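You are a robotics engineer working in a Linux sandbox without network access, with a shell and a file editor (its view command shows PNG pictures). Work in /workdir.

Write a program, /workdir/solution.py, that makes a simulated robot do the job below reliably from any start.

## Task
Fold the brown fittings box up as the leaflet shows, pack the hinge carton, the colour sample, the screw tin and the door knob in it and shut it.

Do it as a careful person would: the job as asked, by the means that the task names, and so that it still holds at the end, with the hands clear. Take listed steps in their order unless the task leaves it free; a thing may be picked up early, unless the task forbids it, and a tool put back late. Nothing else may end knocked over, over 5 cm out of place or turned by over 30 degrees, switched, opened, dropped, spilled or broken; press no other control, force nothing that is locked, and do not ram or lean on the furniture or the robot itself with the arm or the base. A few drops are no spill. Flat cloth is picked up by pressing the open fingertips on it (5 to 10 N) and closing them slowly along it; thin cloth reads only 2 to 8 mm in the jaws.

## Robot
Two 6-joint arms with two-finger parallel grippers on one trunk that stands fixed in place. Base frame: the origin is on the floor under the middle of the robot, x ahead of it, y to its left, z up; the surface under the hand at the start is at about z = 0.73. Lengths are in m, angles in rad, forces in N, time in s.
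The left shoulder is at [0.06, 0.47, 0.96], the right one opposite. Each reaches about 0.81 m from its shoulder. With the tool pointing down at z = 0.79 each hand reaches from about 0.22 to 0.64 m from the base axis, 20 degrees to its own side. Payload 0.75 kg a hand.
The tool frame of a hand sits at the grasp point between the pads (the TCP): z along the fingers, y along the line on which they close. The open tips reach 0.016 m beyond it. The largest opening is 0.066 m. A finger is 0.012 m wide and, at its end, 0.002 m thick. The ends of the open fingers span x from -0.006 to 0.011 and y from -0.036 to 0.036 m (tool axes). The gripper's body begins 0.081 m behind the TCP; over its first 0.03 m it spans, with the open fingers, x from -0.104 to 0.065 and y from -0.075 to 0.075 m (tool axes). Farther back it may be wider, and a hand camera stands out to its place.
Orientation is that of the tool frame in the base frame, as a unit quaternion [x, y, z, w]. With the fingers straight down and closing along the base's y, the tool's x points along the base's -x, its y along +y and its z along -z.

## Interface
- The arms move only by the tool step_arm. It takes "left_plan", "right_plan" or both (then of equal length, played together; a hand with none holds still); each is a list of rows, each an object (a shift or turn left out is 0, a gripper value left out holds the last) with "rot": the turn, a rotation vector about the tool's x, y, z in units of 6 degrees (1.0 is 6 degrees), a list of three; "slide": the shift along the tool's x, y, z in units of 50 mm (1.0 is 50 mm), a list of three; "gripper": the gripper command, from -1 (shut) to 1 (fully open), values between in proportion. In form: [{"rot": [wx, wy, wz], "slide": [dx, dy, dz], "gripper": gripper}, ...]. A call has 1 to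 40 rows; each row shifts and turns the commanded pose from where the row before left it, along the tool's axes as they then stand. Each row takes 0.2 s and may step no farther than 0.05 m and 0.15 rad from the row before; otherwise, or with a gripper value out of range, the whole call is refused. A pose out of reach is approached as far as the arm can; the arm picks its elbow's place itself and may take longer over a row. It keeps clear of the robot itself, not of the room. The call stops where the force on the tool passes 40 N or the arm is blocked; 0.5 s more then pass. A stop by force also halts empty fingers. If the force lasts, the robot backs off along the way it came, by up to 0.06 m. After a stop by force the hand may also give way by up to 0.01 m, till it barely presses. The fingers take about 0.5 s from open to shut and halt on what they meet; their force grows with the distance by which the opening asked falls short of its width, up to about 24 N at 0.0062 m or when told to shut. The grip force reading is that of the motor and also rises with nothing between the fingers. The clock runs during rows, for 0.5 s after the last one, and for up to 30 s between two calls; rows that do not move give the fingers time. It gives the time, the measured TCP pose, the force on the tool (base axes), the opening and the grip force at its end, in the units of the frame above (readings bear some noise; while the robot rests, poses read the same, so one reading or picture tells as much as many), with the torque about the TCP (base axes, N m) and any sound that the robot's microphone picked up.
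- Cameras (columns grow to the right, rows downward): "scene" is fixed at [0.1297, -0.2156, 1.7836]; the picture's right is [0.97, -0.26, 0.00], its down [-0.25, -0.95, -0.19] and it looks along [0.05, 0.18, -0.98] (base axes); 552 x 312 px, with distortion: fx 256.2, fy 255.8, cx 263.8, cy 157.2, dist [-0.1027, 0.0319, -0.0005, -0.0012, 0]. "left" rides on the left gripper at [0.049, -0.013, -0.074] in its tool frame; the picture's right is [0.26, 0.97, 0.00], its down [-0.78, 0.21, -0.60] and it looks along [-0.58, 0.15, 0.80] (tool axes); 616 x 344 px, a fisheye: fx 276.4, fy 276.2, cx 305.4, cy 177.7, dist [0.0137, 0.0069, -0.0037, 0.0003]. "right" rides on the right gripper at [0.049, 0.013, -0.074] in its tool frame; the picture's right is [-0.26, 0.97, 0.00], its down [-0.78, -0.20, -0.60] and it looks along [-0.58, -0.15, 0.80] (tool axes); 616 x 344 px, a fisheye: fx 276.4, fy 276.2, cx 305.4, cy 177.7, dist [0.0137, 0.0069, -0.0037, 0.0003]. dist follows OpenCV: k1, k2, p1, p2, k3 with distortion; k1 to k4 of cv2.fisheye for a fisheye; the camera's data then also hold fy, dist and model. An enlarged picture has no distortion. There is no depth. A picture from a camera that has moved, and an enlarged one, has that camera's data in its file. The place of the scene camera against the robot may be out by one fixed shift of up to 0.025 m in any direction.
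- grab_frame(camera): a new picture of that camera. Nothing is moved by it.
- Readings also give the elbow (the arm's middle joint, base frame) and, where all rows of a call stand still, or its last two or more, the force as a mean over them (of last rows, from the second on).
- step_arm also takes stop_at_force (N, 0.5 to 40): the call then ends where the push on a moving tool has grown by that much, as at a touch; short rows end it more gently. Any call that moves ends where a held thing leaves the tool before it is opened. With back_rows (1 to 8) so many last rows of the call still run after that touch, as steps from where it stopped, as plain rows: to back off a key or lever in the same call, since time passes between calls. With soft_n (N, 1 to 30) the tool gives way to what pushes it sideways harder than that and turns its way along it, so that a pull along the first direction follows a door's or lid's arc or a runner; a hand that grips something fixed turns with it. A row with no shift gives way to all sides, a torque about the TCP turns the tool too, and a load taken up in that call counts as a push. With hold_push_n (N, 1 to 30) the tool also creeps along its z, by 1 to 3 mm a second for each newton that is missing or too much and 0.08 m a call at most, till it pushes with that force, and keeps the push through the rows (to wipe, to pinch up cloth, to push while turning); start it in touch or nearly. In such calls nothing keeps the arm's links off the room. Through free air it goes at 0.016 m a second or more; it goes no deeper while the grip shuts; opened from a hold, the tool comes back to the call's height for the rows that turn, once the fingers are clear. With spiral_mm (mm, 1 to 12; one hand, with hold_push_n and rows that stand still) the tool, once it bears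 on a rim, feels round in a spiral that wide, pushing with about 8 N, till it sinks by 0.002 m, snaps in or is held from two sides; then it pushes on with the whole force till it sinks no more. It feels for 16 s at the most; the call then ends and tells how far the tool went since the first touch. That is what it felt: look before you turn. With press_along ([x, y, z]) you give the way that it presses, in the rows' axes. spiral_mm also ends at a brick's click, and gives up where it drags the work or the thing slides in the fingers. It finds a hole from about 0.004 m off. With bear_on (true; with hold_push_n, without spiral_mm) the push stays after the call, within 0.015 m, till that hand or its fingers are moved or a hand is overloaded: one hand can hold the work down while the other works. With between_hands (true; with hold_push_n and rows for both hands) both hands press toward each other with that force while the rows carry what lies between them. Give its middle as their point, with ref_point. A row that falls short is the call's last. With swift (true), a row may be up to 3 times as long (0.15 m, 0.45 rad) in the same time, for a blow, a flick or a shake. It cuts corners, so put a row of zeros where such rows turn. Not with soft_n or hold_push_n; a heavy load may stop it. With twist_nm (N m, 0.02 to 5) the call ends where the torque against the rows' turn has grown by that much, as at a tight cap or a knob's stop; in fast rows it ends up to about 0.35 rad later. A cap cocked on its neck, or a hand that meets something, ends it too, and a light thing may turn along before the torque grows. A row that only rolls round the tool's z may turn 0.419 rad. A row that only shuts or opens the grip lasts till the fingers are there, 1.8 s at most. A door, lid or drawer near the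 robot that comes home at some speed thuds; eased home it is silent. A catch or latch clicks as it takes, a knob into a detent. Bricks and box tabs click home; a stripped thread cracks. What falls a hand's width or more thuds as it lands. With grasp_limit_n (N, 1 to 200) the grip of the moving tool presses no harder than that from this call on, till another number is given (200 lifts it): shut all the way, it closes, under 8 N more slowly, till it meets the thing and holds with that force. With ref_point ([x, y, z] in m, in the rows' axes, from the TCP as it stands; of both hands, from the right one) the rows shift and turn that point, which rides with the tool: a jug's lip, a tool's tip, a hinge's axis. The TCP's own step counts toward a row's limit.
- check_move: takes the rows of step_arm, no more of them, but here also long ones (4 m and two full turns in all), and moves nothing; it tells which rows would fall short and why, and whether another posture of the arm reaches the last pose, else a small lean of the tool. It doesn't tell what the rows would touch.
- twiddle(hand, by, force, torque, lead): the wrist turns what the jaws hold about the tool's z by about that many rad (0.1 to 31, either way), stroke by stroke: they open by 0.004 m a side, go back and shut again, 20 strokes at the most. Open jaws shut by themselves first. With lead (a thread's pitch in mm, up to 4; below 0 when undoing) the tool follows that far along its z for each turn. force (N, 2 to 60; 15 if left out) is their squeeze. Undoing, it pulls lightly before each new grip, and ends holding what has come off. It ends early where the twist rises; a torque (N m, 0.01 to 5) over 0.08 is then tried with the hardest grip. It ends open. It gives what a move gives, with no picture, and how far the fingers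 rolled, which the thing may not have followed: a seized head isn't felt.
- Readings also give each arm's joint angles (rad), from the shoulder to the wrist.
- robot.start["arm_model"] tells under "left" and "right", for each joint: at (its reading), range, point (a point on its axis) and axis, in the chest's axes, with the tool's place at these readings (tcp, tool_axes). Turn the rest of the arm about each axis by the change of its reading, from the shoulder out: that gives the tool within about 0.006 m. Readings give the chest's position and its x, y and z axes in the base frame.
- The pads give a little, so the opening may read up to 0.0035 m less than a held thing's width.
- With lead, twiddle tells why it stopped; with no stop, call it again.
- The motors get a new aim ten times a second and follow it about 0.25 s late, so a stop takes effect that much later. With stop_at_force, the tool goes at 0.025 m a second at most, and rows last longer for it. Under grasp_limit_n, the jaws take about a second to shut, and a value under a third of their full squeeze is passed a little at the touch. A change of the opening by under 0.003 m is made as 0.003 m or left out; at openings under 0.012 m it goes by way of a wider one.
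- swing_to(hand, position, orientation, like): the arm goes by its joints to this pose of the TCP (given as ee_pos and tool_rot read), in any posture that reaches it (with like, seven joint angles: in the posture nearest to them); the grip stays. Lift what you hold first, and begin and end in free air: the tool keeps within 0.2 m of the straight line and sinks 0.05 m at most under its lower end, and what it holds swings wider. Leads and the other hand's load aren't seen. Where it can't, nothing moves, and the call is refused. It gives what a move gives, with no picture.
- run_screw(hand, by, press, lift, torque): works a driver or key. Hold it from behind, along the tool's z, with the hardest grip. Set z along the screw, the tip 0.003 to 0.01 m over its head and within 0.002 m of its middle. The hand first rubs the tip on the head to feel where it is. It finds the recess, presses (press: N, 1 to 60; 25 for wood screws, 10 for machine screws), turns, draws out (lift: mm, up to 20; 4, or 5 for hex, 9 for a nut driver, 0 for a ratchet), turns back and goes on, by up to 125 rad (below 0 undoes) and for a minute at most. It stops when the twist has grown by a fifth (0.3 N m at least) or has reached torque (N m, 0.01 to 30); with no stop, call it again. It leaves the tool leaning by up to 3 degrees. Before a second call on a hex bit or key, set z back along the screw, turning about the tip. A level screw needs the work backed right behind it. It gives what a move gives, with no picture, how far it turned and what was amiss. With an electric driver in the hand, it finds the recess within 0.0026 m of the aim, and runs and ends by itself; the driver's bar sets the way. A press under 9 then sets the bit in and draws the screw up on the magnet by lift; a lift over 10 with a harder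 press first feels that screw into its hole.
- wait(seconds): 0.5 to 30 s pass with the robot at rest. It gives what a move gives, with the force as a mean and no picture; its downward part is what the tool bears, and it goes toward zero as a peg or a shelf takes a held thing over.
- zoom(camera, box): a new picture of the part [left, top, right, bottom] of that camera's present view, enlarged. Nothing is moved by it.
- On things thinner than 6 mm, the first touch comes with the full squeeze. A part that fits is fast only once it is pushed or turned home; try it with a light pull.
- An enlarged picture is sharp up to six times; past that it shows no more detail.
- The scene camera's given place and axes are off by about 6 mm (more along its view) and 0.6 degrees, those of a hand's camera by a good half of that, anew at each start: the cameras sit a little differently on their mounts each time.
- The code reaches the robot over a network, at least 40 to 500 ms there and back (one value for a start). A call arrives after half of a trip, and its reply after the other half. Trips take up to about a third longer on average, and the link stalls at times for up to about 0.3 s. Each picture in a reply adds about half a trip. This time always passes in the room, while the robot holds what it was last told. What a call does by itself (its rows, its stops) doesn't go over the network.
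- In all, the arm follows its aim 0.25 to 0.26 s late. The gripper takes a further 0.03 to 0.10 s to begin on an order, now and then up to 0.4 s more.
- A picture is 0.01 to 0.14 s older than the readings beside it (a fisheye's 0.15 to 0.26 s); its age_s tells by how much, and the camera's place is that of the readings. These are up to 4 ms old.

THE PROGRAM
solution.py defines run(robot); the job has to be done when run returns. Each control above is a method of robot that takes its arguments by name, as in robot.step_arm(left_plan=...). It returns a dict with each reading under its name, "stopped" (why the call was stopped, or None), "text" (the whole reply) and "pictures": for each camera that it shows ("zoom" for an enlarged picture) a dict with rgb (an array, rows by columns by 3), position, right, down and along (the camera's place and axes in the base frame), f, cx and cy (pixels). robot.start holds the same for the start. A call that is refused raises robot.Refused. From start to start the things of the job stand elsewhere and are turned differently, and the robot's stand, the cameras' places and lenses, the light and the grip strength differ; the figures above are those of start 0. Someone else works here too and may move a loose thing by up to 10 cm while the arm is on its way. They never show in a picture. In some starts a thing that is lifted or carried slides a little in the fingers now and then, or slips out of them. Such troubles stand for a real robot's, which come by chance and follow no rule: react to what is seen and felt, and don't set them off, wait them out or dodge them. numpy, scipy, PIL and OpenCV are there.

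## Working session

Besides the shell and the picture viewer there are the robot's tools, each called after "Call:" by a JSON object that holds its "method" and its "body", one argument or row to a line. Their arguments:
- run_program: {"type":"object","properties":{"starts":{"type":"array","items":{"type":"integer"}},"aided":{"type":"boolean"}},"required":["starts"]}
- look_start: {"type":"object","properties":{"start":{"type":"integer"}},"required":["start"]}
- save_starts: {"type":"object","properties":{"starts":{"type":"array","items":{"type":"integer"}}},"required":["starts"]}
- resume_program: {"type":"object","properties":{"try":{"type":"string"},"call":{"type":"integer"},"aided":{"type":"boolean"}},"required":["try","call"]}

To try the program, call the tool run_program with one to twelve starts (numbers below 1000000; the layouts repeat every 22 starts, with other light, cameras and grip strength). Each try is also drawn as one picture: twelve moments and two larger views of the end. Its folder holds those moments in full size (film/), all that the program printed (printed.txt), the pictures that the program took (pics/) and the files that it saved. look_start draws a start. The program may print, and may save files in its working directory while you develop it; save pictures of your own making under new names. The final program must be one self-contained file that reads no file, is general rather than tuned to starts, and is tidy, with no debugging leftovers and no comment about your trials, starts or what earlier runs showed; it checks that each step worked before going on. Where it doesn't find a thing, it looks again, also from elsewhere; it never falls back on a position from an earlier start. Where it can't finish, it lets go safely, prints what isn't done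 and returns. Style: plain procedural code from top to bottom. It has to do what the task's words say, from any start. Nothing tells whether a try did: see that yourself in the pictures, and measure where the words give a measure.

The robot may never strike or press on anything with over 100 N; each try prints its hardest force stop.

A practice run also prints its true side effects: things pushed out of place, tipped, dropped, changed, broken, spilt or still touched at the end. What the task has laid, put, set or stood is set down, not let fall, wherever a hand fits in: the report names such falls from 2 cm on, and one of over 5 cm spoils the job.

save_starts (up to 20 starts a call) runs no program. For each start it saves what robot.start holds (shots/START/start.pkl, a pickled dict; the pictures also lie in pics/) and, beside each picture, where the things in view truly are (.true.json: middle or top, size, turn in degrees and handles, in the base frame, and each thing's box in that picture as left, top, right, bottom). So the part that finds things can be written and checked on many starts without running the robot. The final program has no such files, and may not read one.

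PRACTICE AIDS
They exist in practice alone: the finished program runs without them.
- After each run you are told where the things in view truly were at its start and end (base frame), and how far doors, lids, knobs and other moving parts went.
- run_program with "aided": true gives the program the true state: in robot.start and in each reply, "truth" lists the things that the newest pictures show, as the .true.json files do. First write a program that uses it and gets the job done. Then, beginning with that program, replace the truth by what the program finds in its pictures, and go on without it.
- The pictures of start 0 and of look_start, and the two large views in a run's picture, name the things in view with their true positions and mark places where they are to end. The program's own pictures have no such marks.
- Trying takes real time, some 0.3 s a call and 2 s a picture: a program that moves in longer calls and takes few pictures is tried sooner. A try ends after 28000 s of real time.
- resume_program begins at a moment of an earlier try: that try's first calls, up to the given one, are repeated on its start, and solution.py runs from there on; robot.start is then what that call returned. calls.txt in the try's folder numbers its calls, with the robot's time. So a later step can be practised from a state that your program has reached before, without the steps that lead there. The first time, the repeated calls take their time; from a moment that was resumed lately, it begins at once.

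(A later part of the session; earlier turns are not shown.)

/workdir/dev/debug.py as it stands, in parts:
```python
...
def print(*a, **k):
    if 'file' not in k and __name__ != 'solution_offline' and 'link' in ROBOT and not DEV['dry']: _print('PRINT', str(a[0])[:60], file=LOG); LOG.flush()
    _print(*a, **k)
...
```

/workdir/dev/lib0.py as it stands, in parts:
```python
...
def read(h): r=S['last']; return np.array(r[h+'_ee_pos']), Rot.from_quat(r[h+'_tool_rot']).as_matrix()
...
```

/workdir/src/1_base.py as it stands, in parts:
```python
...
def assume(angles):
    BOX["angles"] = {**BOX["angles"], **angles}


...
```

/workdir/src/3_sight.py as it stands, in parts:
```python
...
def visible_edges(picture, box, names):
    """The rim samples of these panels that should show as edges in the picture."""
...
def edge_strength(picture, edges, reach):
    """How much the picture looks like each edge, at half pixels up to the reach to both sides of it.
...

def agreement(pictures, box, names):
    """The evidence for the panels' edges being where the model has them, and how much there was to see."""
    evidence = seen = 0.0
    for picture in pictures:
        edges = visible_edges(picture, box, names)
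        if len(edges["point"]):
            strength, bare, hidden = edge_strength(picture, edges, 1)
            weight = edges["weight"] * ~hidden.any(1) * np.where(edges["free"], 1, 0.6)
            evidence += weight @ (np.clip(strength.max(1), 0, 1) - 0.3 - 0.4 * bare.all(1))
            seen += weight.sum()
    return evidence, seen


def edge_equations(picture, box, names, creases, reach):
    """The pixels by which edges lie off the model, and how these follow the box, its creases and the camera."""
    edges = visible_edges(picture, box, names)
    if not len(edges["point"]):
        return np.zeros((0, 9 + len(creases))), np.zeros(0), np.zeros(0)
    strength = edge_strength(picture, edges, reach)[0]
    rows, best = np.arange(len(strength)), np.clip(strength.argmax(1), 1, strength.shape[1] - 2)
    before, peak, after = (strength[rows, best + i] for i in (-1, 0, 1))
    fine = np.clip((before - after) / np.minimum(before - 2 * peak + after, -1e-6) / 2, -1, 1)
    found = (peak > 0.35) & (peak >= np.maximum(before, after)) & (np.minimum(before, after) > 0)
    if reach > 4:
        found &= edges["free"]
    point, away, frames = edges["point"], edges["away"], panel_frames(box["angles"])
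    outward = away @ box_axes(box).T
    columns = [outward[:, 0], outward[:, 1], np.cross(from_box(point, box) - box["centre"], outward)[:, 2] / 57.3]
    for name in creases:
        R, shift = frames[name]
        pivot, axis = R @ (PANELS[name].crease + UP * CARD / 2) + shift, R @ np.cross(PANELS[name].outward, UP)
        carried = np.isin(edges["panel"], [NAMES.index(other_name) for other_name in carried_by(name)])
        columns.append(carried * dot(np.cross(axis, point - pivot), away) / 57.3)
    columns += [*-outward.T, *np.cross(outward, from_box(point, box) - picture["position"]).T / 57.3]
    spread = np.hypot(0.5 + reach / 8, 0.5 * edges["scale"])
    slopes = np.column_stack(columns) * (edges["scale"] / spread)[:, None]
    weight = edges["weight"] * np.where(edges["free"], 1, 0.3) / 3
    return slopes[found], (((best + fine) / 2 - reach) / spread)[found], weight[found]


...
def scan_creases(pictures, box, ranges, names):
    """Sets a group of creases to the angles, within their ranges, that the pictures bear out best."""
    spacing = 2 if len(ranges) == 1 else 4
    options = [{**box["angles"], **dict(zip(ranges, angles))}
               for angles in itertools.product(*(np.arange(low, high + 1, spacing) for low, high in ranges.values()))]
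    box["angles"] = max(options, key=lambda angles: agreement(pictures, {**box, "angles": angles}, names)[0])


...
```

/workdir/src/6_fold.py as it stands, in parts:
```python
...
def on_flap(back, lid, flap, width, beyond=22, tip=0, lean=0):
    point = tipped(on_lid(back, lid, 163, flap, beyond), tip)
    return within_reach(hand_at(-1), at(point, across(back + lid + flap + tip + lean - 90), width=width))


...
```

```bash
cd /workdir; cat src/6_fold.py
```

```text
# ---------------------------------------------------------------- folding

def holding(hand, u, v, pitch, roll):
    """Shut fingertips on a panel that lies on the table."""
    return within_reach(hand, at((u, v, CARD + 6 * sin(pitch + 10)), upright(hand, pitch, roll), width=0))


def hold_down(hand, pose, force):
    move({hand: [above(pose, 10)]})
    move({hand: [pose._replace(force=-2 * UP), pose._replace(force=-force * UP)]}, pace=4, still=1)


def lift_off(*hands):
    move({hand: [aim(hand)._replace(force=NO_FORCE), above(aim(hand), 12)] for hand in hands}, pace=6)


def come_close(poses, **options):
    """Brings the hands to their poses and looks whether the box still lies where it did."""
    before = from_box((0, 100, 0)), from_box((0, -100, 0))
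    move({hand: route(hand, pose, max(100, free_height(hand))) for hand, pose in poses.items()}, still=2, **options)
    look()
    if max(length(from_box((0, 100, 0)) - before[0]), length(from_box((0, -100, 0)) - before[1])) > 20:
        raise RuntimeError("the box has moved")


def behind_side(s, angle, ahead=0, push=0, down=0):
    """The lowest corner of the outer fingertip at the edge of a side that stands at an angle."""
    R = spun(upright(hand_at(1), 18 if s > 0 else 10, 4 * s), UP, 10 * s)
    point = np.array([s * (91.5 + 51 * cos(angle) + CARD / 2 * sin(angle) - ahead), 55, 51 * sin(angle)])
    return at(point, R, outer_corner(R, s), OPEN, unit(-55 * s * U - point) * push - UP * down)


def outer_corner(R, s):
    return fingertip(R, s * U, OPEN) + lowest_corner(R)


def get_under(s):
    """Puts a fingertip under the edge of a side, and tells at what height it reads the table.

    If the side still lies flat, the fingertip first presses against its edge and takes it up by friction.
    """
    name, hand = f"{SIDES[s]} side", hand_at(1)
    for down in (4, 4, 6, 3, 7):
        move({hand: [above(behind_side(s, 0, -7), 8)]}, pace=15)
        settle(hand)
        move({hand: [behind_side(s, 0, -7, 0, 4)]}, pace=4, still=1)
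        table = whereabouts(hand, outer_corner(aim(hand).R, s))[2]
        bent = angle_of(name)
        if bent > 9:
            move({hand: [above(behind_side(s, 0, -7), 3), above(behind_side(s, bent), -3 * bent ** 0.5)]}, pace=10)
            return table
        move({hand: [behind_side(s, 0, 0, push, down) for push in (4, 4, 9, 9, 9, 14, 14)]}, pace=3, still=1)
        move({hand: [behind_side(s, 0, 0, 14, 10)]}, still=1)
        move({hand: [behind_side(s, angle, 0, push, down) for angle, push, down in (
            (0, 14, 5), (4, 14, 2), (12, 14, 1), (20, 14, 2), (30, 14, 3), (48, 12, 4))]}, pace=2.5, still=10)
        move({hand: [behind_side(s, 48, -8), behind_side(s, 25, -16)]}, pace=10, still=2)
        look({name: (0, 50)})
    raise RuntimeError(f"the {name} does not come up")


def fold_side(s):
    """Raises a side and presses it so far over that it springs back to upright."""
    pusher, holder = hand_at(1), hand_at(-1)
    stay = (55, 0, 40, 12) if s < 0 else (-52, 0, 40, 0)
    come_close({holder: above(holding(holder, *stay), 70), pusher: above(behind_side(s, 0, -7), 70)}, grasp_limit_n=200)
    hold_down(holder, holding(holder, *stay), 25)
    table = get_under(s)
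    R = upright(pusher, 10)
    part = fingertip(R, s * U, 50)
    way = [within_reach(pusher, at((s * (91.5 - inward), 55, z), R, part, 50))
           for inward, z in ((-12, 36), (4, 40), (20, 38), (31, 31), (37, 25), (39, 22))]
    move({pusher: way[:-1]}, pace=7)
    slant = np.array([-0.4 * s, 0, -0.92])
    for force in range(4, 29, 3):
        move({pusher: [pressing(way[-1], force * slant)]}, still=2)
        u, _, z = whereabouts(pusher, part)
        if 180 - heading_of((91.5 - s * u, z - table - 2.8)) > 149:
            break
    move({pusher: [pressing(way[-1], 0.55 * force * slant)]})
    wait(12)
    move({pusher: [at((s * (91.5 - inward), 55, z), R, part) for inward, z in ((33, 30), (18, 40), (-5, 50), (-10, 90))]},
         pace=12)
    lift_off(holder)


def on_ear(hand, s, angle, flipped, width, rise=0):
    """Jaws astride the ear at the hand's end of a side, with the ear turned in by the angle."""
    e = end_of(hand)
    R = spun(upright(hand, 0), UP, s * e * max(10, angle) + 180 * flipped)
    return within_reach(hand, at((s * (91.5 - 36 * sin(angle)), e * (83.3 + 36 * cos(angle)), 38 + rise), R, width=width))


def wrist_twist(hand, poses):
    """The most that the last joint has to turn along a way."""
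    q, most = inverse(hand, poses[0]), 0
    for pose in poses:
        q = inverse(hand, pose, q)
        most = max(most, abs(q[5]))
    return most


def fold_ear(s, e):
    """Grips an ear and turns it so far in that it springs back to square."""
    name, hand, holder = f"{SIDES[s]} {ENDS[e]} ear", hand_at(e), hand_at(-e)
    first, top = angle_of(name), 150
    flipped = min((0, 1), key=lambda flip: 0.1 * flip + wrist_twist(
        hand, [on_ear(hand, s, angle, flip, 0) for angle in np.linspace(first, top, 20)]))
    come_close({holder: above(holding(holder, 0, -112 * e, 35, -10 * s), 70), hand: on_ear(hand, s, first, flipped, 54, 50)},
               grasp_limit_n=200)
    hold_down(holder, holding(holder, 0, -112 * e, 35, -10 * s), 20)
    move({hand: [on_ear(hand, s, first, flipped, 54, 25), on_ear(hand, s, first, flipped, 54)]}, pace=15)
    settle(hand)
    first = max(10, first)
    move({hand: [on_ear(hand, s, first, flipped, 0)]}, closing=9, still=2)
    move({hand: [on_ear(hand, s, angle, flipped, 0) for angle in steps(first, top, 19)]})
    wait(10)
    move({hand: [on_ear(hand, s, angle, flipped, 0) for angle in steps(top, 90, 9)]
          + [on_ear(hand, s, 90, flipped, 30), on_ear(hand, s, 90, flipped, 30, 70)]}, closing=10)
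    lift_off(holder)


def on_near_side(width, rise=0):
    return at((-91.5, -35, 36 + rise), upright(hand_at(-1), 20), width=width)


def under_front(angle, radius, tilt):
    """The lower fingertip on the outer face of the front wall, so far from its foot."""
    R = across(tilt)
    point = (-25, 86.6 + radius * cos(angle), max(4, radius * sin(angle)))
    return at(point, R, fingertip(R, V, OPEN), OPEN)


def raise_front():
    """One hand lifts the box till the other can get under the front wall and stand it up."""
    hand, lifter = hand_at(1), hand_at(-1)
    come_close({lifter: on_near_side(44, 60), hand: above(under_front(0, 130, 50), 50)}, grasp_limit_n=200)
    move({lifter: [on_near_side(44, 25), on_near_side(44)], hand: [above(under_front(0, 130, 50), 8)]}, pace=15)
    settle(hand)
    grip(lifter, 0, closing=9)
    move({lifter: [on_near_side(0, max(0, 42 - 107 * sin(angle_of("front wall"))))]}, pace=10, still=1)
    move({hand: [under_front(0, 130, 50), under_front(0, 88, 50)]}, pace=10)
    move({lifter: [on_near_side(0), pressing(on_near_side(0), -8 * UP)], hand: [under_front(8, 90, 50)]}, pace=8)
    move({hand: [under_front(angle, 93, 50 - angle / 5) for angle in steps(8, 86, 13)]})
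    wait(5)
    move({hand: [under_front(angle, 93, 50 - angle / 5) for angle in steps(86, 30, 7)] + [under_front(30, 150, 44)]})
    move({lifter: [on_near_side(0), on_near_side(30), on_near_side(30, 70)]}, closing=10)


def hold_behind_front(hand, pose):
    holder = other(hand)
    come_close({holder: above(holding(holder, 0, -112, 35, -10), 70), hand: pose}, grasp_limit_n=200)
    hold_down(holder, holding(holder, 0, -112, 35, -10), 20)


def levering(front, lean, width, radius=41, gap=0):
    """The inner fingertip on the front wall, with the jaws leaning inward against it."""
    R = across(90 - front - lean)
    return at(spot("front wall", 0, 86.6 + radius, {"front wall": front}, CARD + gap), R, fingertip(R, -V, width), width)


def bend_wall_top():
    """Levers the inner wall over a fingertip, so that the outer of the two creases gives first."""
    hand, front = hand_at(1), angle_of("front wall")
    start = levering(front, 62 - front, 50, 125, 24)
    hold_behind_front(hand, above(start, 20))
    move({hand: [start, levering(front, 62 - front, 50, 95, 24), levering(50, 15, 36, 41, 10)]}, pace=15)
    settle(hand)
    move({hand: [levering(50, 15, 20)] + [levering(50 - 18 * t, 15 + 78 * t, 20) for t in steps(0, 1, 13)]},
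         pace=6, closing=6)
    wait(8)
    move({hand: [levering(38, 50, 20), levering(38, 50, 44, 41, 10), above(levering(38, 50, 44, 41, 10), 80)]},
         pace=20, closing=10)
    lift_off(other(hand))


def jaws(lower, upper, u=0, pitch=0, width=None):
    """The pose that has the fingertips at two points, each given as v and z."""
    span, middle = np.subtract(upper, lower), np.add(upper, lower) / 2
    return at((u, *middle), across(heading_of((-span[0], span[1])), pitch), width=length(span) if width is None else width)


def roll_front_over():
    """Stands the front wall against the ears and folds the inner wall down over them."""
    hand = hand_at(1)
    hold_behind_front(hand, above(jaws((213, 19), (190, 52), 35, -10), 50))
    move({hand: [jaws((213, 19), (190, 52), 35, -10)]}, pace=20)
    for down, tips in ((0, (((163, 23), (140, 56)), ((138, 33), (115, 66)), ((94, 33), (69, 66)), ((89, 25), (52, 50)))),
                       (6, (((89, 19), (48, 32)), ((89, 13), (53, 17)), ((89, 11), (61, 12))))):
        move({hand: [pressing(jaws(*pair, 35, -10), -down * UP) for pair in tips]}, pace=8 - down / 2, turning=4, still=1)
    for _ in range(7):  # rocking the jaws walks the tabs along the base
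        before = opening(hand)
        move({hand: [at((35, 82, 12), across(min(12, before - 5), -10), width=0)]}, turning=3, closing=4, still=2)
        move({hand: [at((35, 83, 11), across(0, -10))]}, turning=4, still=2)
        if before - 0.4 < opening(hand) < 11:
            break
    assume({"front wall": 90, "wall top": 72, "inner wall": 108} if opening(hand) < 11 else
           {"front wall": 52, "wall top": 55, "inner wall": 45})
    move({hand: [aim(hand)._replace(width=40), above(aim(hand), 100)._replace(width=40)]}, pace=20, closing=5)
    lift_off(other(hand))


def press_tabs_home():
    """Presses on the wall top till the tabs of the inner wall have clicked into their slots."""
    hand = hand_at(1)
    assume(dict.fromkeys(["front wall", *carried_by("far side"), *carried_by("near side")], 90))
    for _ in range(3):
        come_close({hand: at((0, 83, 120), upright(hand, 0), width=0)}, grasp_limit_n=200)
        pose = at((0, 83, 54), upright(hand, 0))
        move({hand: [above(pose, 10)]}, pace=15)
        settle(hand)
        move({hand: [pressing(pose, -force * UP) for force in range(2, 29, 2)]}, pace=4, still=4)
        lift_off(hand)
        if ROBOT["clicks"]:
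            break
        grip_front_wall()
        leave_front_wall()
    else:
        print("the tabs were not heard to click")
    assume({"wall top": 88, "inner wall": 91})


def slope(angle):
    """The direction of a panel behind the box that has been raised by the angle."""
    return np.array([0, -cos(angle), sin(angle)])


def on_lid(back, lid, along, flap=0, beyond=0):
    """A point in the middle of the lid, or so far beyond its end on the flap."""
    return (0, -86.6, CARD / 2) + 51 * slope(back) + along * slope(back + lid) + beyond * slope(back + lid + flap)


def tipped(point, angle):
    """Where a point gets to when the box is tipped up about its front edge."""
    return 87.9 * V + turn(U, -angle) @ (np.asarray(point) - 87.9 * V)


def on_front_wall(width, tip=0, rise=0):
    return at(tipped((0, 83.2, 16 + rise), tip), across(tip), width=width)


def on_flap(back, lid, flap, width, beyond=22, tip=0, lean=0):
    point = tipped(on_lid(back, lid, 163, flap, beyond), tip)
    return within_reach(hand_at(-1), at(point, across(back + lid + flap + tip + lean - 90), width=width))


def grip_front_wall():
    hand = hand_at(1)
    come_close({hand: on_front_wall(34, rise=70)}, grasp_limit_n=200)
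    move({hand: [on_front_wall(34, rise=45), on_front_wall(34)]}, pace=15)
    if not 4 < grip(hand, 0, closing=6) < 13:
        raise RuntimeError("the front wall was missed")


def leave_front_wall():
    move({hand_at(1): [on_front_wall(0), on_front_wall(30), on_front_wall(30, rise=90)]}, closing=6)


def carry_box():
    """Takes the box to its work place by its front wall."""
    hand = hand_at(1)
    grip_front_wall()
    move({hand: [on_front_wall(0, rise=1)]})
    BOX.update(work_place())
    move({hand: [on_front_wall(0, rise=1), on_front_wall(0)]}, pace=8, turning=2)
    settle(hand)
    leave_front_wall()
    inspect()


def raise_back():
    """Tips the box up till the flap can be gripped, and stands the back wall up by it."""
    front, back, tip = hand_at(1), hand_at(-1), 18
    wall, lid = angle_of("back wall"), angle_of("lid")
    if wall + lid < 15:
        wall, lid = wall - 3, lid - 2
    else:
        tip = 0
    grip_front_wall()
    move({back: route(back, above(on_flap(wall, lid, 0, 60, 80, tip, 10), 40))})
    move({front: [on_front_wall(0, angle) for angle in steps(0, tip, 6)]})
    move({back: [on_flap(wall, lid, 0, 60, beyond, tip, 10) for beyond in (80, 20)]}, pace=20)
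    grip(back, 0)
    shares = steps(1, 0, 12)
    move({front: [on_front_wall(0, tip * t) for t in shares],
          back: [on_flap(30 + (wall - 30) * t, lid * t, 0, 0, 20, tip * t, 10 * t) for t in shares]}, pace=45)
    move({back: [on_flap(angle, 0, 0, 0) for angle in steps(30, 90, 12)]})
    wait(8)
    move({back: [on_flap(angle, 0, 0, 0) for angle in steps(90, 52, 7)]
          + [on_flap(52, 0, 0, 40), on_flap(52, 0, 0, 40, 90)]}, closing=10)
    assume({"back wall": 34})
    leave_front_wall()


def on_wing(s, angle, flip, width, back=0, radius=32, lean=15):
    """Jaws round a wing, nearly along its crease, with the wing turned in by the angle."""
    along = slope(angle_of("back wall", "lid"))
    outward = s * U * cos(angle) + slope(angle_of("back wall", "lid") + 90) * sin(angle)
    z = -along * cos(lean) - outward * sin(lean)
    point = on_lid(angle_of("back wall"), angle_of("lid"), 124) + 87 * s * U + radius * outward - back * z
    return at(point, pointing(z, outward * flip), width=width)


def astride_wing(s, angle, flip, back=0, gap=0):
    """One fingertip under the lid and the other on a wing that is turned in by the angle."""
    half = 90 - angle / 2
    return on_wing(s, 180 - half, flip, 84 * sin(half) - 4, back, 36 * cos(half) - 6 - gap, -15)


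def turn_wing(s):
    """Grips a wing and turns it as far in as the fingers allow."""
    hand, first, top = hand_at(-1), angle_of(f"{SIDES[s]} wing"), 155
    flip = min((1, -1), key=lambda f: wrist_twist(hand, [on_wing(s, a, f, 0) for a in steps(first, top, 20)]))
    move({hand: route(hand, on_wing(s, first, flip, 50, 70), free_height(hand))}, still=2)
    look({"back wall": (angle_of("back wall") - 6, angle_of("back wall") + 6)})
    move({hand: [on_wing(s, first, flip, 50, back) for back in (60, 0)]}, pace=20)
    grip(hand, 0, closing=9)
    move({hand: [on_wing(s, angle, flip, 0) for angle in steps(first, top, 21)]})
    wait(10)
    move({hand: [on_wing(s, angle, flip, 0) for angle in steps(top, 88, 9)]
          + [on_wing(s, 88, flip, 26), on_wing(s, 88, flip, 26, 95)]}, closing=10)
    assume({f"{SIDES[s]} wing": 85})


def fold_wing(s):
    """Turns a wing in and pinches it toward the lid, so that it stays a little past square and clears the side."""
    hand = hand_at(-1)
    grip_front_wall()
    move({hand_at(1): [pressing(on_front_wall(0, rise=-3), -8 * UP)]})
    if angle_of(f"{SIDES[s]} wing") < 78:
        turn_wing(s)
    flip = min((1, -1), key=lambda f: sum(awkwardness(hand, astride_wing(s, angle, f, 0, 16)) for angle in (84, 160)))
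    move({hand: route(hand, astride_wing(s, 84, flip, 95, 16), free_height(hand))}, still=2)
    look({f"{SIDES[s]} wing": (0, 120)})
    if angle_of(f"{SIDES[s]} wing") > 72:
        move({hand: [astride_wing(s, 84, flip, back, 16) for back in (90, 0)]}, pace=20)
        move({hand: [astride_wing(s, angle, flip) for angle in np.linspace(84, 160, 12)]}, pace=8)
        wait(10)
        move({hand: [astride_wing(s, angle, flip) for angle in steps(160, 84, 7)] + [astride_wing(s, 84, flip, 95, 16)]})
    leave_front_wall()


def fold_flap():
    """Turns the flap in, but not so far that it would no longer bear on the front wall."""
    hand, top = hand_at(-1), 105
    grip_front_wall()
    move({hand_at(1): [pressing(on_front_wall(0, rise=-3), -8 * UP)]})
    wall, lid, flap = angle_of("back wall"), angle_of("lid"), angle_of("flap")
    move({hand: route(hand, on_flap(wall, lid, flap, 50, 110), free_height(hand))})
    move({hand: [on_flap(wall, lid, flap - 6, 50, 24)]}, pace=20)
    grip(hand, 0, closing=9)
    move({hand: [on_flap(wall + (28 - wall) * t, lid * (1 - t), flap + (top - flap) * t, 0, 24) for t in steps(0, 1, 14)]})
    wait(10)
    move({hand: [on_flap(28 + 5 * t, 0, top + (62 - top) * t, 0, 24) for t in steps(0, 1, 7)]
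          + [on_flap(33, 0, 62, 30, 24), on_flap(33, 0, 62, 30, 80)]}, closing=10)
    leave_front_wall()
```

```bash
cd /workdir; cat src/7_job.py; cat dev/t3.py; cat dev/debug.py
```

```text
# ---------------------------------------------------------------- packing and shutting

def in_box(name):
    u, v, _ = to_box(PLACES[name][0])
    return abs(u) < 80 and -75 < v < 70


def pack(name):
    """Puts a thing into the box, by way of a nearer place if it can be reached only with a leaning hand."""
    u, leftward = ITEMS[name].place
    goal = from_box((u, leftward * end_of("left"), 0))
    hand, heading, tilt, pose = plan_carry(name, goal, (BOX["heading"], BOX["heading"] + 180), TABLE + CARD, 15)
    if awkwardness(hand, grasp_pose(PLACES[name][0], heading, tilt)) > 2:
        return park(name, free_spot(name))
    carry(name, hand, heading, tilt, pose)
    inspect()


def against_front(hand, v, z):
    """Both open fingertips on the outside of the front wall."""
    return at((0, v + 4.6, z), upright(hand, 40), width=40)


def under_lid(back, lid, along, tilt, width, gap=0):
    """The upper fingertip on the outer face of the lid."""
    R = across(-tilt)
    point = on_lid(back, lid, along) + slope(back + lid - 90) * (CARD / 2 + gap)
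    return at(point, R, fingertip(R, V + UP, width + 2), width)


def astride_hinge(lid):
    """One fingertip behind the upright back wall and the other on the lid."""
    span = (on_lid(90, lid, 45) + slope(lid) * CARD / 2)[1:] - (-88, 34)
    return under_lid(90, lid, 45, heading_of(span), length(span) - 3)


def lid_face(lid, short_by, flap=0, beyond=0):
    """A point, as v and z, on the outside of the lid or its flap, with the back wall upright."""
    return (on_lid(90, lid, 163 - short_by, flap, beyond) + slope(lid + flap) * CARD / 2)[1:]


def astride_flap(lid, share):
    """One fingertip on the lid and the other near the edge of the flap, which it turns in as the share goes to 1."""
    return jaws(lid_face(lid, 0, 45 + 77 * share, 39 - 9 * share), lid_face(lid, 23 + 9 * share))


def bring_lid_over():
    """One hand pushes the back wall upright and the lid most of the way over, the other keeps the box from sliding."""
    front, back = hand_at(1), hand_at(-1)
    wall, lid = angle_of("back wall"), angle_of("lid")

    def lifting(share, gap=0):
        low = np.clip((90 - wall - lid) / 57, 0, 1) * (1 - share)
        return under_lid(wall + (90 - wall) * share, lid, 40 + 100 * low, 60 + 18 * low, 54 - 34 * low, gap)

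    come_close({front: against_front(front, 110, 80), back: above(backed(lifting(0, 25), 100), 40)}, grasp_limit_n=200)
    move({front: [against_front(front, 110, 30), against_front(front, 88, 30)],
          back: [backed(lifting(0, 25), 90), lifting(0, 15)]}, pace=20)
    move({back: [lifting(share) for share in steps(0, 1, 11)]})
    move({back: [under_lid(90, angle, 40 + angle / 13, 60 - angle / 3.7, 54) for angle in steps(min(lid, 60), 66, 11)]
          + [astride_hinge(66)]})
    move({front: [against_front(front, 150, 40), against_front(front, 160, 130)]})
    assume({"back wall": 88, "lid": 58})


def shut_lid():
    """Tucks the flap in behind the front wall and presses the lid down."""
    front, back = hand_at(1), hand_at(-1)
    if angle_of("back wall", "lid") < 150:
        bring_lid_over()
    else:
        come_close({back: backed(astride_hinge(66), 70)}, grasp_limit_n=200)
        move({back: [backed(astride_hinge(66), distance) for distance in (60, 0)]}, pace=10)
    move({front: route(front, above(astride_flap(56, 0), 70), 190)}, still=2)
    look({"back wall": (78, 94), "lid": (30, 84)})
    lid = min(76, angle_of("back wall", "lid") - 88)
    if lid < 46:
        raise RuntimeError("the lid does not come over")
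    move({front: [above(astride_flap(lid, 0), 35)]}, pace=15)
    settle(front)
    move({front: [astride_flap(lid, share) for share in np.linspace(0, 1, 9)]}, pace=8, closing=4, still=2)
    angles = steps(lid, 77, 10)
    move({front: [astride_flap(angle, 1) for angle in angles],
          back: [astride_hinge(max(66, angle - 6)) for angle in angles]}, still=1)
    move({front: [jaws(tip, lid_face(angle, 32)) for tip, angle in (((67, 61), 80), ((74, 62), 82), ((98, 68), 83))],
          back: [astride_hinge(75)]}, pace=3, turning=4, closing=5)
    move({front: [jaws((100, 66 - 14 * t), lid_face(83 + 8 * t, 32)) for t in steps(0, 1, 6)],
          back: [astride_hinge(75 + 13 * t) for t in steps(0, 1, 6)]})
    move({hand: [pressing(aim(hand), -3 * UP)] for hand in HANDS})
    wait(12)
    move({front: [above(aim(front), 60)]}, pace=10)
    move({back: [above(aim(back), 60)]}, pace=10)
    assume({"back wall": 88, "lid": 92, "flap": 85})


# ---------------------------------------------------------------- the job

def is_covered():
    return angle_of("back wall", "lid") > 125


def bring_to_work_place():
    for _ in range(5):
        if is_covered() or not out_of_place():
            return
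        if is_tray():
            carry_box()
        else:
            clear_the_way()
            drag_blank()
    raise RuntimeError("the box cannot be brought within reach of both hands")


def fold(creases, least, groups, step, *arguments):
    """Takes a step, again if need be, till the creases are seen to stand at least at the angle."""
    for _ in range(6):
        if angle_of(*creases) < least:
            try:
                bring_to_work_place()
                step(*arguments)
            except RuntimeError as trouble:
                recover(trouble)
            inspect(*groups)
    if angle_of(*creases) < least:
        raise RuntimeError(f"the {creases[-1]} does not stay folded")


def lock_front():
    (press_tabs_home if is_tray() else roll_front_over)()


def close_up():
    (shut_lid if angle_of("flap") > 45 or is_covered() else fold_flap)()


def fold_box():
    for s in (-1, 1):
        side, *ears = carried_by(f"{SIDES[s]} side")
        fold([side], 82, [{side: (0, 110)}] + [{ear: (-46, 4)} for ear in ears], fold_side, s)
    for e, s in itertools.product(ENDS, SIDES):
        ear = f"{SIDES[s]} {ENDS[e]} ear"
        fold([ear], 78, [{ear: (-46, 120)}], fold_ear, s, e)
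    fold(["front wall"], 22, [{"front wall": (0, 92)}], raise_front)
    fold(["wall top"], 20, [{"front wall": (8, 72), "wall top": (0, 80)}], bend_wall_top)
    fold(["wall top"], 82, [{"front wall": (22, 92)}], lock_front)
    assume({"front wall": 90})
    fold(["back wall"], 22, [{"back wall": (0, 70), "lid": (-8, 12)}], raise_back)
    for s in SIDES:
        wing = f"{SIDES[s]} wing"
        fold([wing], 90, [{"back wall": (15, 60)}, {wing: (0, 120)}], fold_wing, s)
    fold(["flap"], 45, [{"back wall": (15, 60)}, {"flap": (0, 100)}], fold_flap)


def pack_box():
    for name in ITEMS:
        for _ in range(7):
            if not in_box(name):
                try:
                    pack(name)
                except RuntimeError as trouble:
                    recover(trouble)
                    survey([name])
        if not in_box(name):
            raise RuntimeError(f"the {name} is not in the box")


def run(robot):
    begin(robot)
    try:
        calibrate()
        survey(ITEMS)
        clear_the_way()
        fold_box()
        pack_box()
        fold(["back wall", "lid"], 173, [{"back wall": (12, 92), "lid": (0, 100)}, {"flap": (-20, 100)}], close_up)
    except (RuntimeError, robot.Refused) as trouble:
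        print(f"Not done: {trouble}.")
        let_go()
def trial(robot):
    final_run(robot)

# ================================================================ development only
import pickle, os, sys, time, traceback, base64, zlib
np.set_printoptions(precision=1, suppress=True, linewidth=200)
LOG = open('log.txt', 'w'); DEV = {'n': 0, 'truth': {}, 'rec': 0, 'dry': False, 'cheat': False}
def log(*a): print(*a, file=LOG); LOG.flush()
class Link:
    def __init__(s, r): s.r = r; s.start = r.start; s.Refused = r.Refused; note(r.start)
    def __getattr__(s, k):
        def call(**kw):
            r = getattr(s.r, k)(**kw); DEV['n'] += 1; note(r)
            if k != 'step_arm' and 'heard' in r['text']: log('   !! heard in', k)
            if k == 'step_arm':
                extra = [l for l in r['text'].split('\n') if not l.startswith(('left', 'right', 'chest', 'time_s', 'stops so far'))]
                if extra and 'left the tool' not in str(extra): log('   !!', DEV['n'], re.sub(r'\(the readings.*|; the commanded.*|the force on the tool passed its limit', '', str(extra))[:90], *([[f.name + ':%d' % f.lineno for f in traceback.extract_stack()[:-1] if f.name not in ('move', 'g', 'call')][-2:], *[(box_axes().T @ r[h + '_wrist_force']).round() for h in HANDS]] if r['stopped'] else []))
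            return r
        return call
def note(r):
    DEV['t'] = r.get('time_s', DEV.get('t', 0))
    for t in r.get('truth', []):
        n = t['name'].replace('brown fittings box', '').strip() or 'box'
        DEV['truth'][n] = dict(t, n=DEV['n'])
def true_box(fresh=4):
    T = DEV['truth']
    if 'box' not in T: return None
    b = T['box']; heading = b['yaw'] - 90; c = np.array([*b['centre'][:2], 0.73]) * 1000
    m = np.sign(sin(heading)); ang = {}
    for n, t in T.items():
        if 'now' in t and t['n'] >= DEV['n'] - fresh:
            n = n.replace('lid wing', 'wing').replace('lid flap', 'flap').replace('left', 'far' if m > 0 else 'near').replace('right', 'near' if m > 0 else 'far')
            ang[n] = t['now']
    return {'centre': c, 'heading': heading, 'angles': ang}
def short(n): return ''.join(w[0] for w in n.split()) if ' ' in n else n
def compare(tag, names=()):
    t = true_box(); s = '#%d t%.0f %s box %.0f %.0f %.1f' % (DEV['n'], DEV['t'], tag, *BOX['centre'][:2], BOX['heading'])
    if t:
        s += ' err %.1f %.1f %.1f ' % (*(BOX['centre'] - t['centre'])[:2], wrapped(BOX['heading'] - t['heading']))
        s += ' '.join('%s=%.0f(%.1f)' % (short(n), BOX['angles'][n], a) for n, a in t['angles'].items() if n in names or abs(a - BOX['angles'][n]) > 4)
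    else: s += ' ' + ' '.join('%s=%.0f' % (short(n), BOX['angles'][n]) for n in names)
    log(s); return t
def snapshot(): return dict(ARM=ARM, CAMERA=CAMERA, BOX=BOX, PLACES=PLACES, truth=DEV['truth'], n=DEV['n'], clicks=ROBOT['clicks'], scene={k: v for k, v in ROBOT['link'].start['pictures']['scene'].items() if k != 'rgb'})
def plain(x):
    if isinstance(x, Pose): return ('Pose', tuple(x))
    if isinstance(x, dict): return {k: plain(v) for k, v in x.items()}
    return x
def unplain(x):
    if isinstance(x, tuple) and len(x) == 2 and isinstance(x[0], str) and x[0] == 'Pose': return Pose(*x[1])
    if isinstance(x, dict): return {k: unplain(v) for k, v in x.items()}
    return x
def mark(tag):
    report(tag)
    if DEV['dry']: return
    pickle.dump(plain(snapshot()), open('state_%s.pkl' % tag, 'wb')); log('MARK', tag, 'call', DEV['n'], 't%.0f' % DEV['t'])
def load_state(st):
    st = unplain(st)
    for k in ('ARM', 'CAMERA', 'BOX', 'PLACES'): globals()[k].clear(); globals()[k].update(st[k])
    DEV.update(truth=st['truth'], n=st['n']); return st
def restore(robot):
    def off(st): return sum(np.abs(st['ARM'][h]['q'] - st['ARM'][h]['offsets'] - np.array(robot.start[h + '_joint angles'])[[0, 1, 3, 4, 5, 6]]).sum() for h in HANDS)
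    st = load_state(min((pickle.loads(base64.b64decode(s)) for s in STATES), key=off)); log('state', st['n']); ROBOT.update(link=robot, reading=robot.start, clicks=st['clicks'])
    robot.start = dict(robot.start, pictures={'scene': dict(st['scene'], rgb=np.zeros((312, 552, 3), np.uint8))})
    if DEV['dry']: move({h: [aim(h)] for h in HANDS})
def rep(tag, h, part=TIP):
    if DEV['dry']: return
    a = aim(h); p = whereabouts(h, part)
    log('  ', tag, h[0], 'tip', p, 'err', p - to_box(a.p + a.R @ part), 'F', (box_axes().T @ reading(h, 'wrist_force')).round(), 'w %.1f' % opening(h))
_as_picture = as_picture; RAW = []
def as_picture(camera, data):
    p = _as_picture(camera, data)
    if data is not ROBOT['link'].start['pictures']['scene']: RAW.append((camera, data, {k: v for k, v in ROBOT['reading'].items() if 'joint' in k or 'width' in k}))
    del RAW[:-6]; return p
def record(kind, before, count, **more):
    DEV['rec'] += 1
    pics = [(c, dict(d, rgb=cv2.imencode('.png', d['rgb'])[1].tobytes()), r) for c, d, r in RAW[-count:]]
    pickle.dump(dict(state=before, pics=pics, truth=true_box(), things=dict(DEV['truth']), **more), open('rec_%03d_%s.pkl' % (DEV['rec'], kind), 'wb'))
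def frozen(): return pickle.loads(pickle.dumps(plain(snapshot())))
_look = look
def look(*groups, hands=HANDS):
    names = [n for g in groups for n in g]
    if DEV['dry']:
        BOX['angles'] = {**BOX['angles'], **{n: DRY[n].pop(0) if len(DRY[n]) > 1 else DRY[n][0] for n in names}}; return
    before = frozen(); RAW.clear()
    try: _look(*groups, hands=hands)
    except RuntimeError as e:
        log('   look failed', e)
        if not DEV['cheat']: record('look', before, 6, groups=groups); raise
    record('look', before, 6, groups=groups); t = compare('look', names)
    if DEV['cheat'] and t:
        BOX['angles'] = {**BOX['angles'], **t['angles']}
        if length(BOX['centre'] - t['centre']) > 10 or abs(wrapped(BOX['heading'] - t['heading'])) > 2.5: BOX.update(centre=t['centre'], heading=t['heading']); log('   (pose from truth)')
_sighting = sighting
def sighting(hand, first):
    before = frozen(); s = _sighting(hand, first); record('calib', before, 1)
    if s is None: log('   no sighting', hand)
    return s
_spot_item = spot_item
def spot_item(picture, name, middle, radius):
    before = frozen(); ok = _spot_item(picture, name, middle, radius); t = DEV['truth'].get(name)
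    if picture is not DEV.get('pic'): record('item', before, 1, name=name, middle=middle, radius=radius); DEV['pic'] = picture
    if ok: log('   spot', name, picture['camera'], PLACES[name][0][:2], *(('err', PLACES[name][0][:2] - np.array(t['centre'][:2]) * 1000, round(wrapped(PLACES[name][1] - t['yaw'], 180)) * (not is_round(name))) if t else ()))
    return ok
# ---- design-time clearance model
BODY = np.array([[-30, 30, -75, 75, -111, -81], [-35, 35, -35, 35, -200, -111], [-120, -30, -24, 24, -145, -85], [30, 68, -33, 33, -105, -70], [-28, 28, -63, 63, -81, -50]], float)
GRID = np.vstack([np.stack(np.meshgrid(*[np.linspace(b[2 * i], b[2 * i + 1], 4) for i in range(3)]), -1).reshape(-1, 3) for b in BODY[:4]])
def hand_points(w): return np.vstack([GRID, [[x * (6 + 22 * t), s * (w / 2 + o * (2 + 28 * t)), 16 - 71 * t] for t in np.linspace(0, 1, 5) for s in (1, -1) for x in (1, -1) for o in (0, 1)]])
def watch():
    pts = {h: aim(h).p + hand_points(aim(h).width) @ aim(h).R.T for h in HANDS}; best = 1e9
    for h, o in (HANDS, HANDS[::-1]):
        L = (pts[h] - aim(o).p) @ aim(o).R; d = np.maximum(BODY[None, :, 0::2] - L[:, None], L[:, None] - BODY[None, :, 1::2])
        best = min(best, (length(np.maximum(d, 0)) + np.minimum(d.max(2), 0)).min())
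    out = {'hands': best}
    for h in HANDS:
        q = ARM[h]['q']; n = h[0]
        out[n + 'table'] = pts[h][:256, 2].min() - TABLE; out[n + 'plat'] = np.maximum(pts[h][:, 0] - 160, pts[h][:, 2] - 830).min()
        out[n + 'reach'] = 606 - length(to_wrist(h, aim(h))); out[n + 'q4'] = abs(q[4]) * 50
        out.update({n + 'lim%d' % j: 100 * min(q[j] - JOINT_RANGE[j, 0], JOINT_RANGE[j, 1] - q[j]) for j in range(6)})
        if BOX: DEV.setdefault('low', []).append(to_box(pts[h][pts[h][:, 2] < TABLE + 35]))
    m = DEV.setdefault('min', {})
    for k, v in out.items(): m[k] = min(m.get(k, 1e9), v)
def report(tag):
    if DEV['dry']: log('==', tag, {k: round(v) for k, v in DEV.pop('min', {}).items() if v < 18}, 'rows', DEV.pop('rows', 0))
_move = move
def move(ways, pace=35, turning=8, closing=30, still=0, **options):
    if not DEV['dry']: return _move(ways, pace, turning, closing, still, **options)
    rows = {h: in_rows(aim(h), way, pace, turning, closing) for h, way in ways.items()}; n = max(map(len, rows.values()))
    for i in range(n):
        for h, poses in rows.items():
            pose = poses[min(i, len(poses) - 1)]; q = inverse(h, pose, ARM[h]['q'])
            if np.abs(q - ARM[h]['q']).max() > 0.35: log('   jump', h, q - ARM[h]['q'], [f.name + ':%d' % f.lineno for f in traceback.extract_stack()[-3:-1]], i, n, to_box(pose.p).round(), round(length(to_wrist(h, pose))))
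            ARM[h].update(q=q, aim=pose)
        watch()
    DEV['rows'] = DEV.get('rows', 0) + n + still + 3
    ROBOT['reading'] = {h + k: v for h in HANDS for k, v in (('_joint angles', np.insert(ARM[h]['q'] - ARM[h]['offsets'], 2, 0)), ('_grip_width', max(aim(h).width, DEV.get('held', 2)) / 1000), ('_wrist_force', np.zeros(3)), ('_grasp_force', 10))}
_wait = wait
def wait(seconds):
    if not DEV['dry']: _wait(seconds)
def run(robot):
    try: trial(robot if DEV['dry'] else Link(robot))
    except Exception: log(traceback.format_exc()[-900:])
    log('END t%.0f calls %d cpu %.0f' % (DEV.get('t', 0), DEV['n'], time.process_time()))

def traced(name, tag=None):
    f = globals()[name]
    def g(*a, **k):
        label = name + ''.join('_%s' % str(x).replace(' ', '') for x in a if isinstance(x, (int, str)) and x not in HANDS)
        if not DEV['dry']:
            DEV['marks'] = DEV.get('marks', 0) + 1; pickle.dump(plain(snapshot()), open('state_%d.pkl' % DEV['n'], 'wb')); log('>>', label, 'call', DEV['n'], 't%.0f' % DEV['t'])
        return f(*a, **k)
    globals()[name] = g
for _n in ('park', 'drag_blank', 'fold_side', 'fold_ear', 'bend_wall_top', 'raise_front', 'roll_front_over', 'press_tabs_home', 'raise_back', 'carry_box', 'fold_wing', 'fold_flap', 'pack', 'shut_lid'): traced(_n)
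_print = print
def print(*a, **k):
    if 'file' not in k and __name__ != 'solution_offline' and 'link' in ROBOT and not DEV['dry']: _print('PRINT', str(a[0])[:60], file=LOG); LOG.flush()
    _print(*a, **k)
def peek(tag, names, h=None, part=TIP):
    if DEV['dry'] or 'truth' not in ROBOT['link'].start: return
    ROBOT['link'].grab_frame(camera='scene'); t = true_box(0)
    log('   peek', tag, *['%s=%.0f' % (short(n), t['angles'][n]) for n in names if t and n in t['angles']], *(('tip', whereabouts(h, part)) if h else ()))
```

```bash
cd /workdir; cp -r src /tmp/src_1610; python3 - <<'P'
import re
s=open('src/3_sight.py').read()
a=s.index('def agreement('); b=s.index('def edge_equations(')
s=s[:a]+'''def agreement(pictures, box, names, play=0):
    """The evidence for the panels' edges being within the play of where the model has them, and how much was seen."""
    evidence = seen = 0.0
    reach = 6 if play else 1
    astray = np.maximum(0, np.abs(np.arange(-reach, reach + 0.1, 0.5)) - 1)
    for picture in pictures:
        edges = visible_edges(picture, box, names)
        if len(edges["point"]):
            strength, bare, hidden = edge_strength(picture, edges, reach)
            near = np.clip(1 - astray / (1e-6 + play * edges["scale"][:, None]), 0, 1)
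            weight = edges["weight"] * ~(hidden * near).any(1) * np.where(edges["free"], 1, 0.6)
            evidence += weight @ ((np.clip(strength, 0, 1) * near).max(1) - 0.3 - 0.4 * (bare | (near < 0.5)).all(1))
            seen += weight.sum()
    return evidence, seen


'''+s[b:]
s=s.replace('agreement(pictures, {**box, "angles": angles}, names)[0])','agreement(pictures, {**box, "angles": angles}, names, 8)[0])')
open('src/3_sight.py','w').write(s)
s=open('src/6_fold.py').read()
s=s.replace('''          + [on_flap(33, 0, 62, 30, 24), on_flap(33, 0, 62, 30, 80)]}, closing=10)
''','''          + [on_flap(33, 0, 62, 30, 24), on_flap(33, 0, 62, 30, 80)]}, closing=10)
    assume({"back wall": 33, "lid": 0, "flap": 60})
''')
open('src/6_fold.py','w').write(s)
P
cat dev/reg2.py; cat dev/dry.py | head -60
```

```text
"""angles from recorded looks with groups: reg2.py 'glob' file_with_patch"""
import sys; sys.path.insert(0,'/workdir/dev'); from off import *
if len(sys.argv)>2: exec(open(sys.argv[2]).read(),m.__dict__)
A=[];t0=time.time()
for f in sorted(sum([glob.glob('/workdir/runs/%s/rec_*_look.pkl'%g) for g in sys.argv[1].split(',')],[])):
    r=pickle.load(open(f,'rb'))
    if not r['groups'] or not r['truth'] or (len(r['groups'][0])>1 and 'front wall' not in r['groups'][0] and r['groups'][0].get('lid',(0,0))[1]==100 and int(f.split('_')[-2])>80): continue
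    r=load(f); t=r['truth']; tag=f.split('/')[-2]+'/'+f.split('_')[-2]
    cams=[c for c,_,_ in r['pics']]
    if cams.count('scene')==1: ROBOT['link'].queue.append(r['pics'][0])
    try: m._look(*r['groups'],hands=[c for c in cams if c!='scene'])
    except RuntimeError as e: print(tag,'FAIL',end='; '); continue
    bad={short(n):(round(BOX['angles'][n]),round(t['angles'][n])) for g in r['groups'] for n in g if n in t['angles'] and (A.append(BOX['angles'][n]-t['angles'][n]) or abs(A[-1])>6)}
    if bad: print(tag,bad,end='; ')
A=np.abs(A); print('\nangles',len(A),'median %.2f p90 %.2f'%(np.median(A),np.percentile(A,90)),'>6:',(A>6).sum(),'>12:',(A>12).sum(),'%.0fs'%(time.time()-t0))
import sys; sys.path.insert(0,'/workdir/dev'); from off import *
DEV['dry']=True
def places(): 
    for n in ITEMS:
        t=DEV['truth'].get(n)
        if t: PLACES[n]=(np.array(t['centre'])*1000,t['yaw'])
def A(**k): BOX['angles']={**BOX['angles'],**{n.replace('_',' '):v for n,v in k.items()}}
for k,dx,dy,dh in eval(sys.argv[1]):
    s=shot(k); begin(Fake(s)); t=true_box(); BOX.update(t,angles=dict.fromkeys(NAMES[1:],0.)); m.stand_aside(); places(); log('####',k,dx,dy,dh)
    m.DRY={n:[30] for n in NAMES}; m.DRY.update({'back wall':[32],'lid':[52],'far wing':[86],'near wing':[86]})
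    def do(f,*a):
        try: f(*a); m.rest()
        except RuntimeError as e: log('ERR',e)
        report(f.__name__ if f.__name__!='g' else [n for n in dir(m) if getattr(m,n) is f][0]+str(a))
    BOX.update(work_place()); sg=np.sign(BOX['heading']); BOX.update(centre=BOX['centre']+(dx,dy*sg,0),heading=BOX['heading']+dh*sg); m.rest(); DEV.pop('min')
    for s in (-1,1): do(fold_side,s); BOX['angles'][SIDES[s]+' side']=90
    for e in ENDS:
        for s in SIDES: n=f'{SIDES[s]} {ENDS[e]} ear'; BOX['angles'][n]=-30; do(fold_ear,s,e); BOX['angles'][n]=90
    do(raise_front); A(front_wall=40); do(bend_wall_top); A(wall_top=42); do(roll_front_over); A(front_wall=90,wall_top=88,inner_wall=92); DEV['held']=8; do(raise_back); A(back_wall=32)
    for s in SIDES: do(fold_wing,s); BOX['angles'][SIDES[s]+' wing']=87
    do(fold_flap); A(flap=61); m.DRY['back wall']=[90]; do(shut_lid); A(back_wall=52,lid=54); m.DRY['lid']=[64]; do(shut_lid); DEV['held']=2
print(''.join(l for l in open('log.txt') if '{}' not in l))
```

```bash
cd /workdir; cat src/[0-9]*.py > /tmp/clean.py; awk 'length>120{print FILENAME":"FNR": "length}' src/*.py; python3 - <<'P'
import ast,re
s=open('/tmp/clean.py').read(); t=ast.parse(s)
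names=[n.name for n in t.body if isinstance(n,ast.FunctionDef)]
for n in t.body:
    if isinstance(n,ast.Assign):
        for x in ast.walk(n.targets[0]):
            if isinstance(x,ast.Name): names.append(x.id)
print([n for n in names if len(re.findall(r'\b%s\b'%n,s))<2])
for f in ast.walk(t):
    if isinstance(f,ast.FunctionDef):
        used={x.id for x in ast.walk(f) if isinstance(x,ast.Name) and isinstance(x.ctx,ast.Load)}
        st={x.id for x in ast.walk(f) if isinstance(x,ast.Name) and isinstance(x.ctx,ast.Store)}|{a.arg for a in f.args.args}
        u=st-used-{'_'}
        if u: print(f.name,u)
P
python3 -m pyflakes /tmp/clean.py 2>&1 | head; for f in src/*.py; do tail -c 30 $f | od -c | tail -3 | head -2; done
```

```text
src/4_survey.py:34: 122
src/4_survey.py:160: 121
src/5_handle.py:167: 121
src/6_fold.py:81: 122
src/6_fold.py:90: 122
src/6_fold.py:108: 125
src/6_fold.py:158: 121
src/6_fold.py:179: 123
src/6_fold.py:187: 121
src/6_fold.py:189: 122
src/6_fold.py:338: 121
src/6_fold.py:351: 123
[]
python3.13: No module named pyflakes
0000000   ,       s   h   i   f   t   )       i   n       f   r   a   m
0000020   e   s   .   i   t   e   m   s   (   )   ]  \n  \n  \n
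0000000   [   4   ]   )       +       m   a   x   (   0   ,       q   [
0000020   4   ]       -       2   .   0   )   )   )  \n  \n  \n
0000000   e       s   e   e   n   "   )  \n                   B   O   X
0000020   .   u   p   d   a   t   e   (   b   o   x   )  \n  \n
0000000   u   n   d   :       {   '   ,       '   .   j   o   i   n   (
0000020   m   i   s   s   i   n   g   )   }   "   )  \n  \n  \n
0000000   w   o   r   k   _   p   l   a   c   e   (   )   )  \n        
0000020           i   n   s   p   e   c   t   (   )  \n  \n  \n
0000000   6   0   }   )  \n                   l   e   a   v   e   _   f
0000020   r   o   n   t   _   w   a   l   l   (   )  \n  \n  \n
0000000   {   t   r   o   u   b   l   e   }   .   "   )  \n            
0000020                       l   e   t   _   g   o   (   )  \n
```

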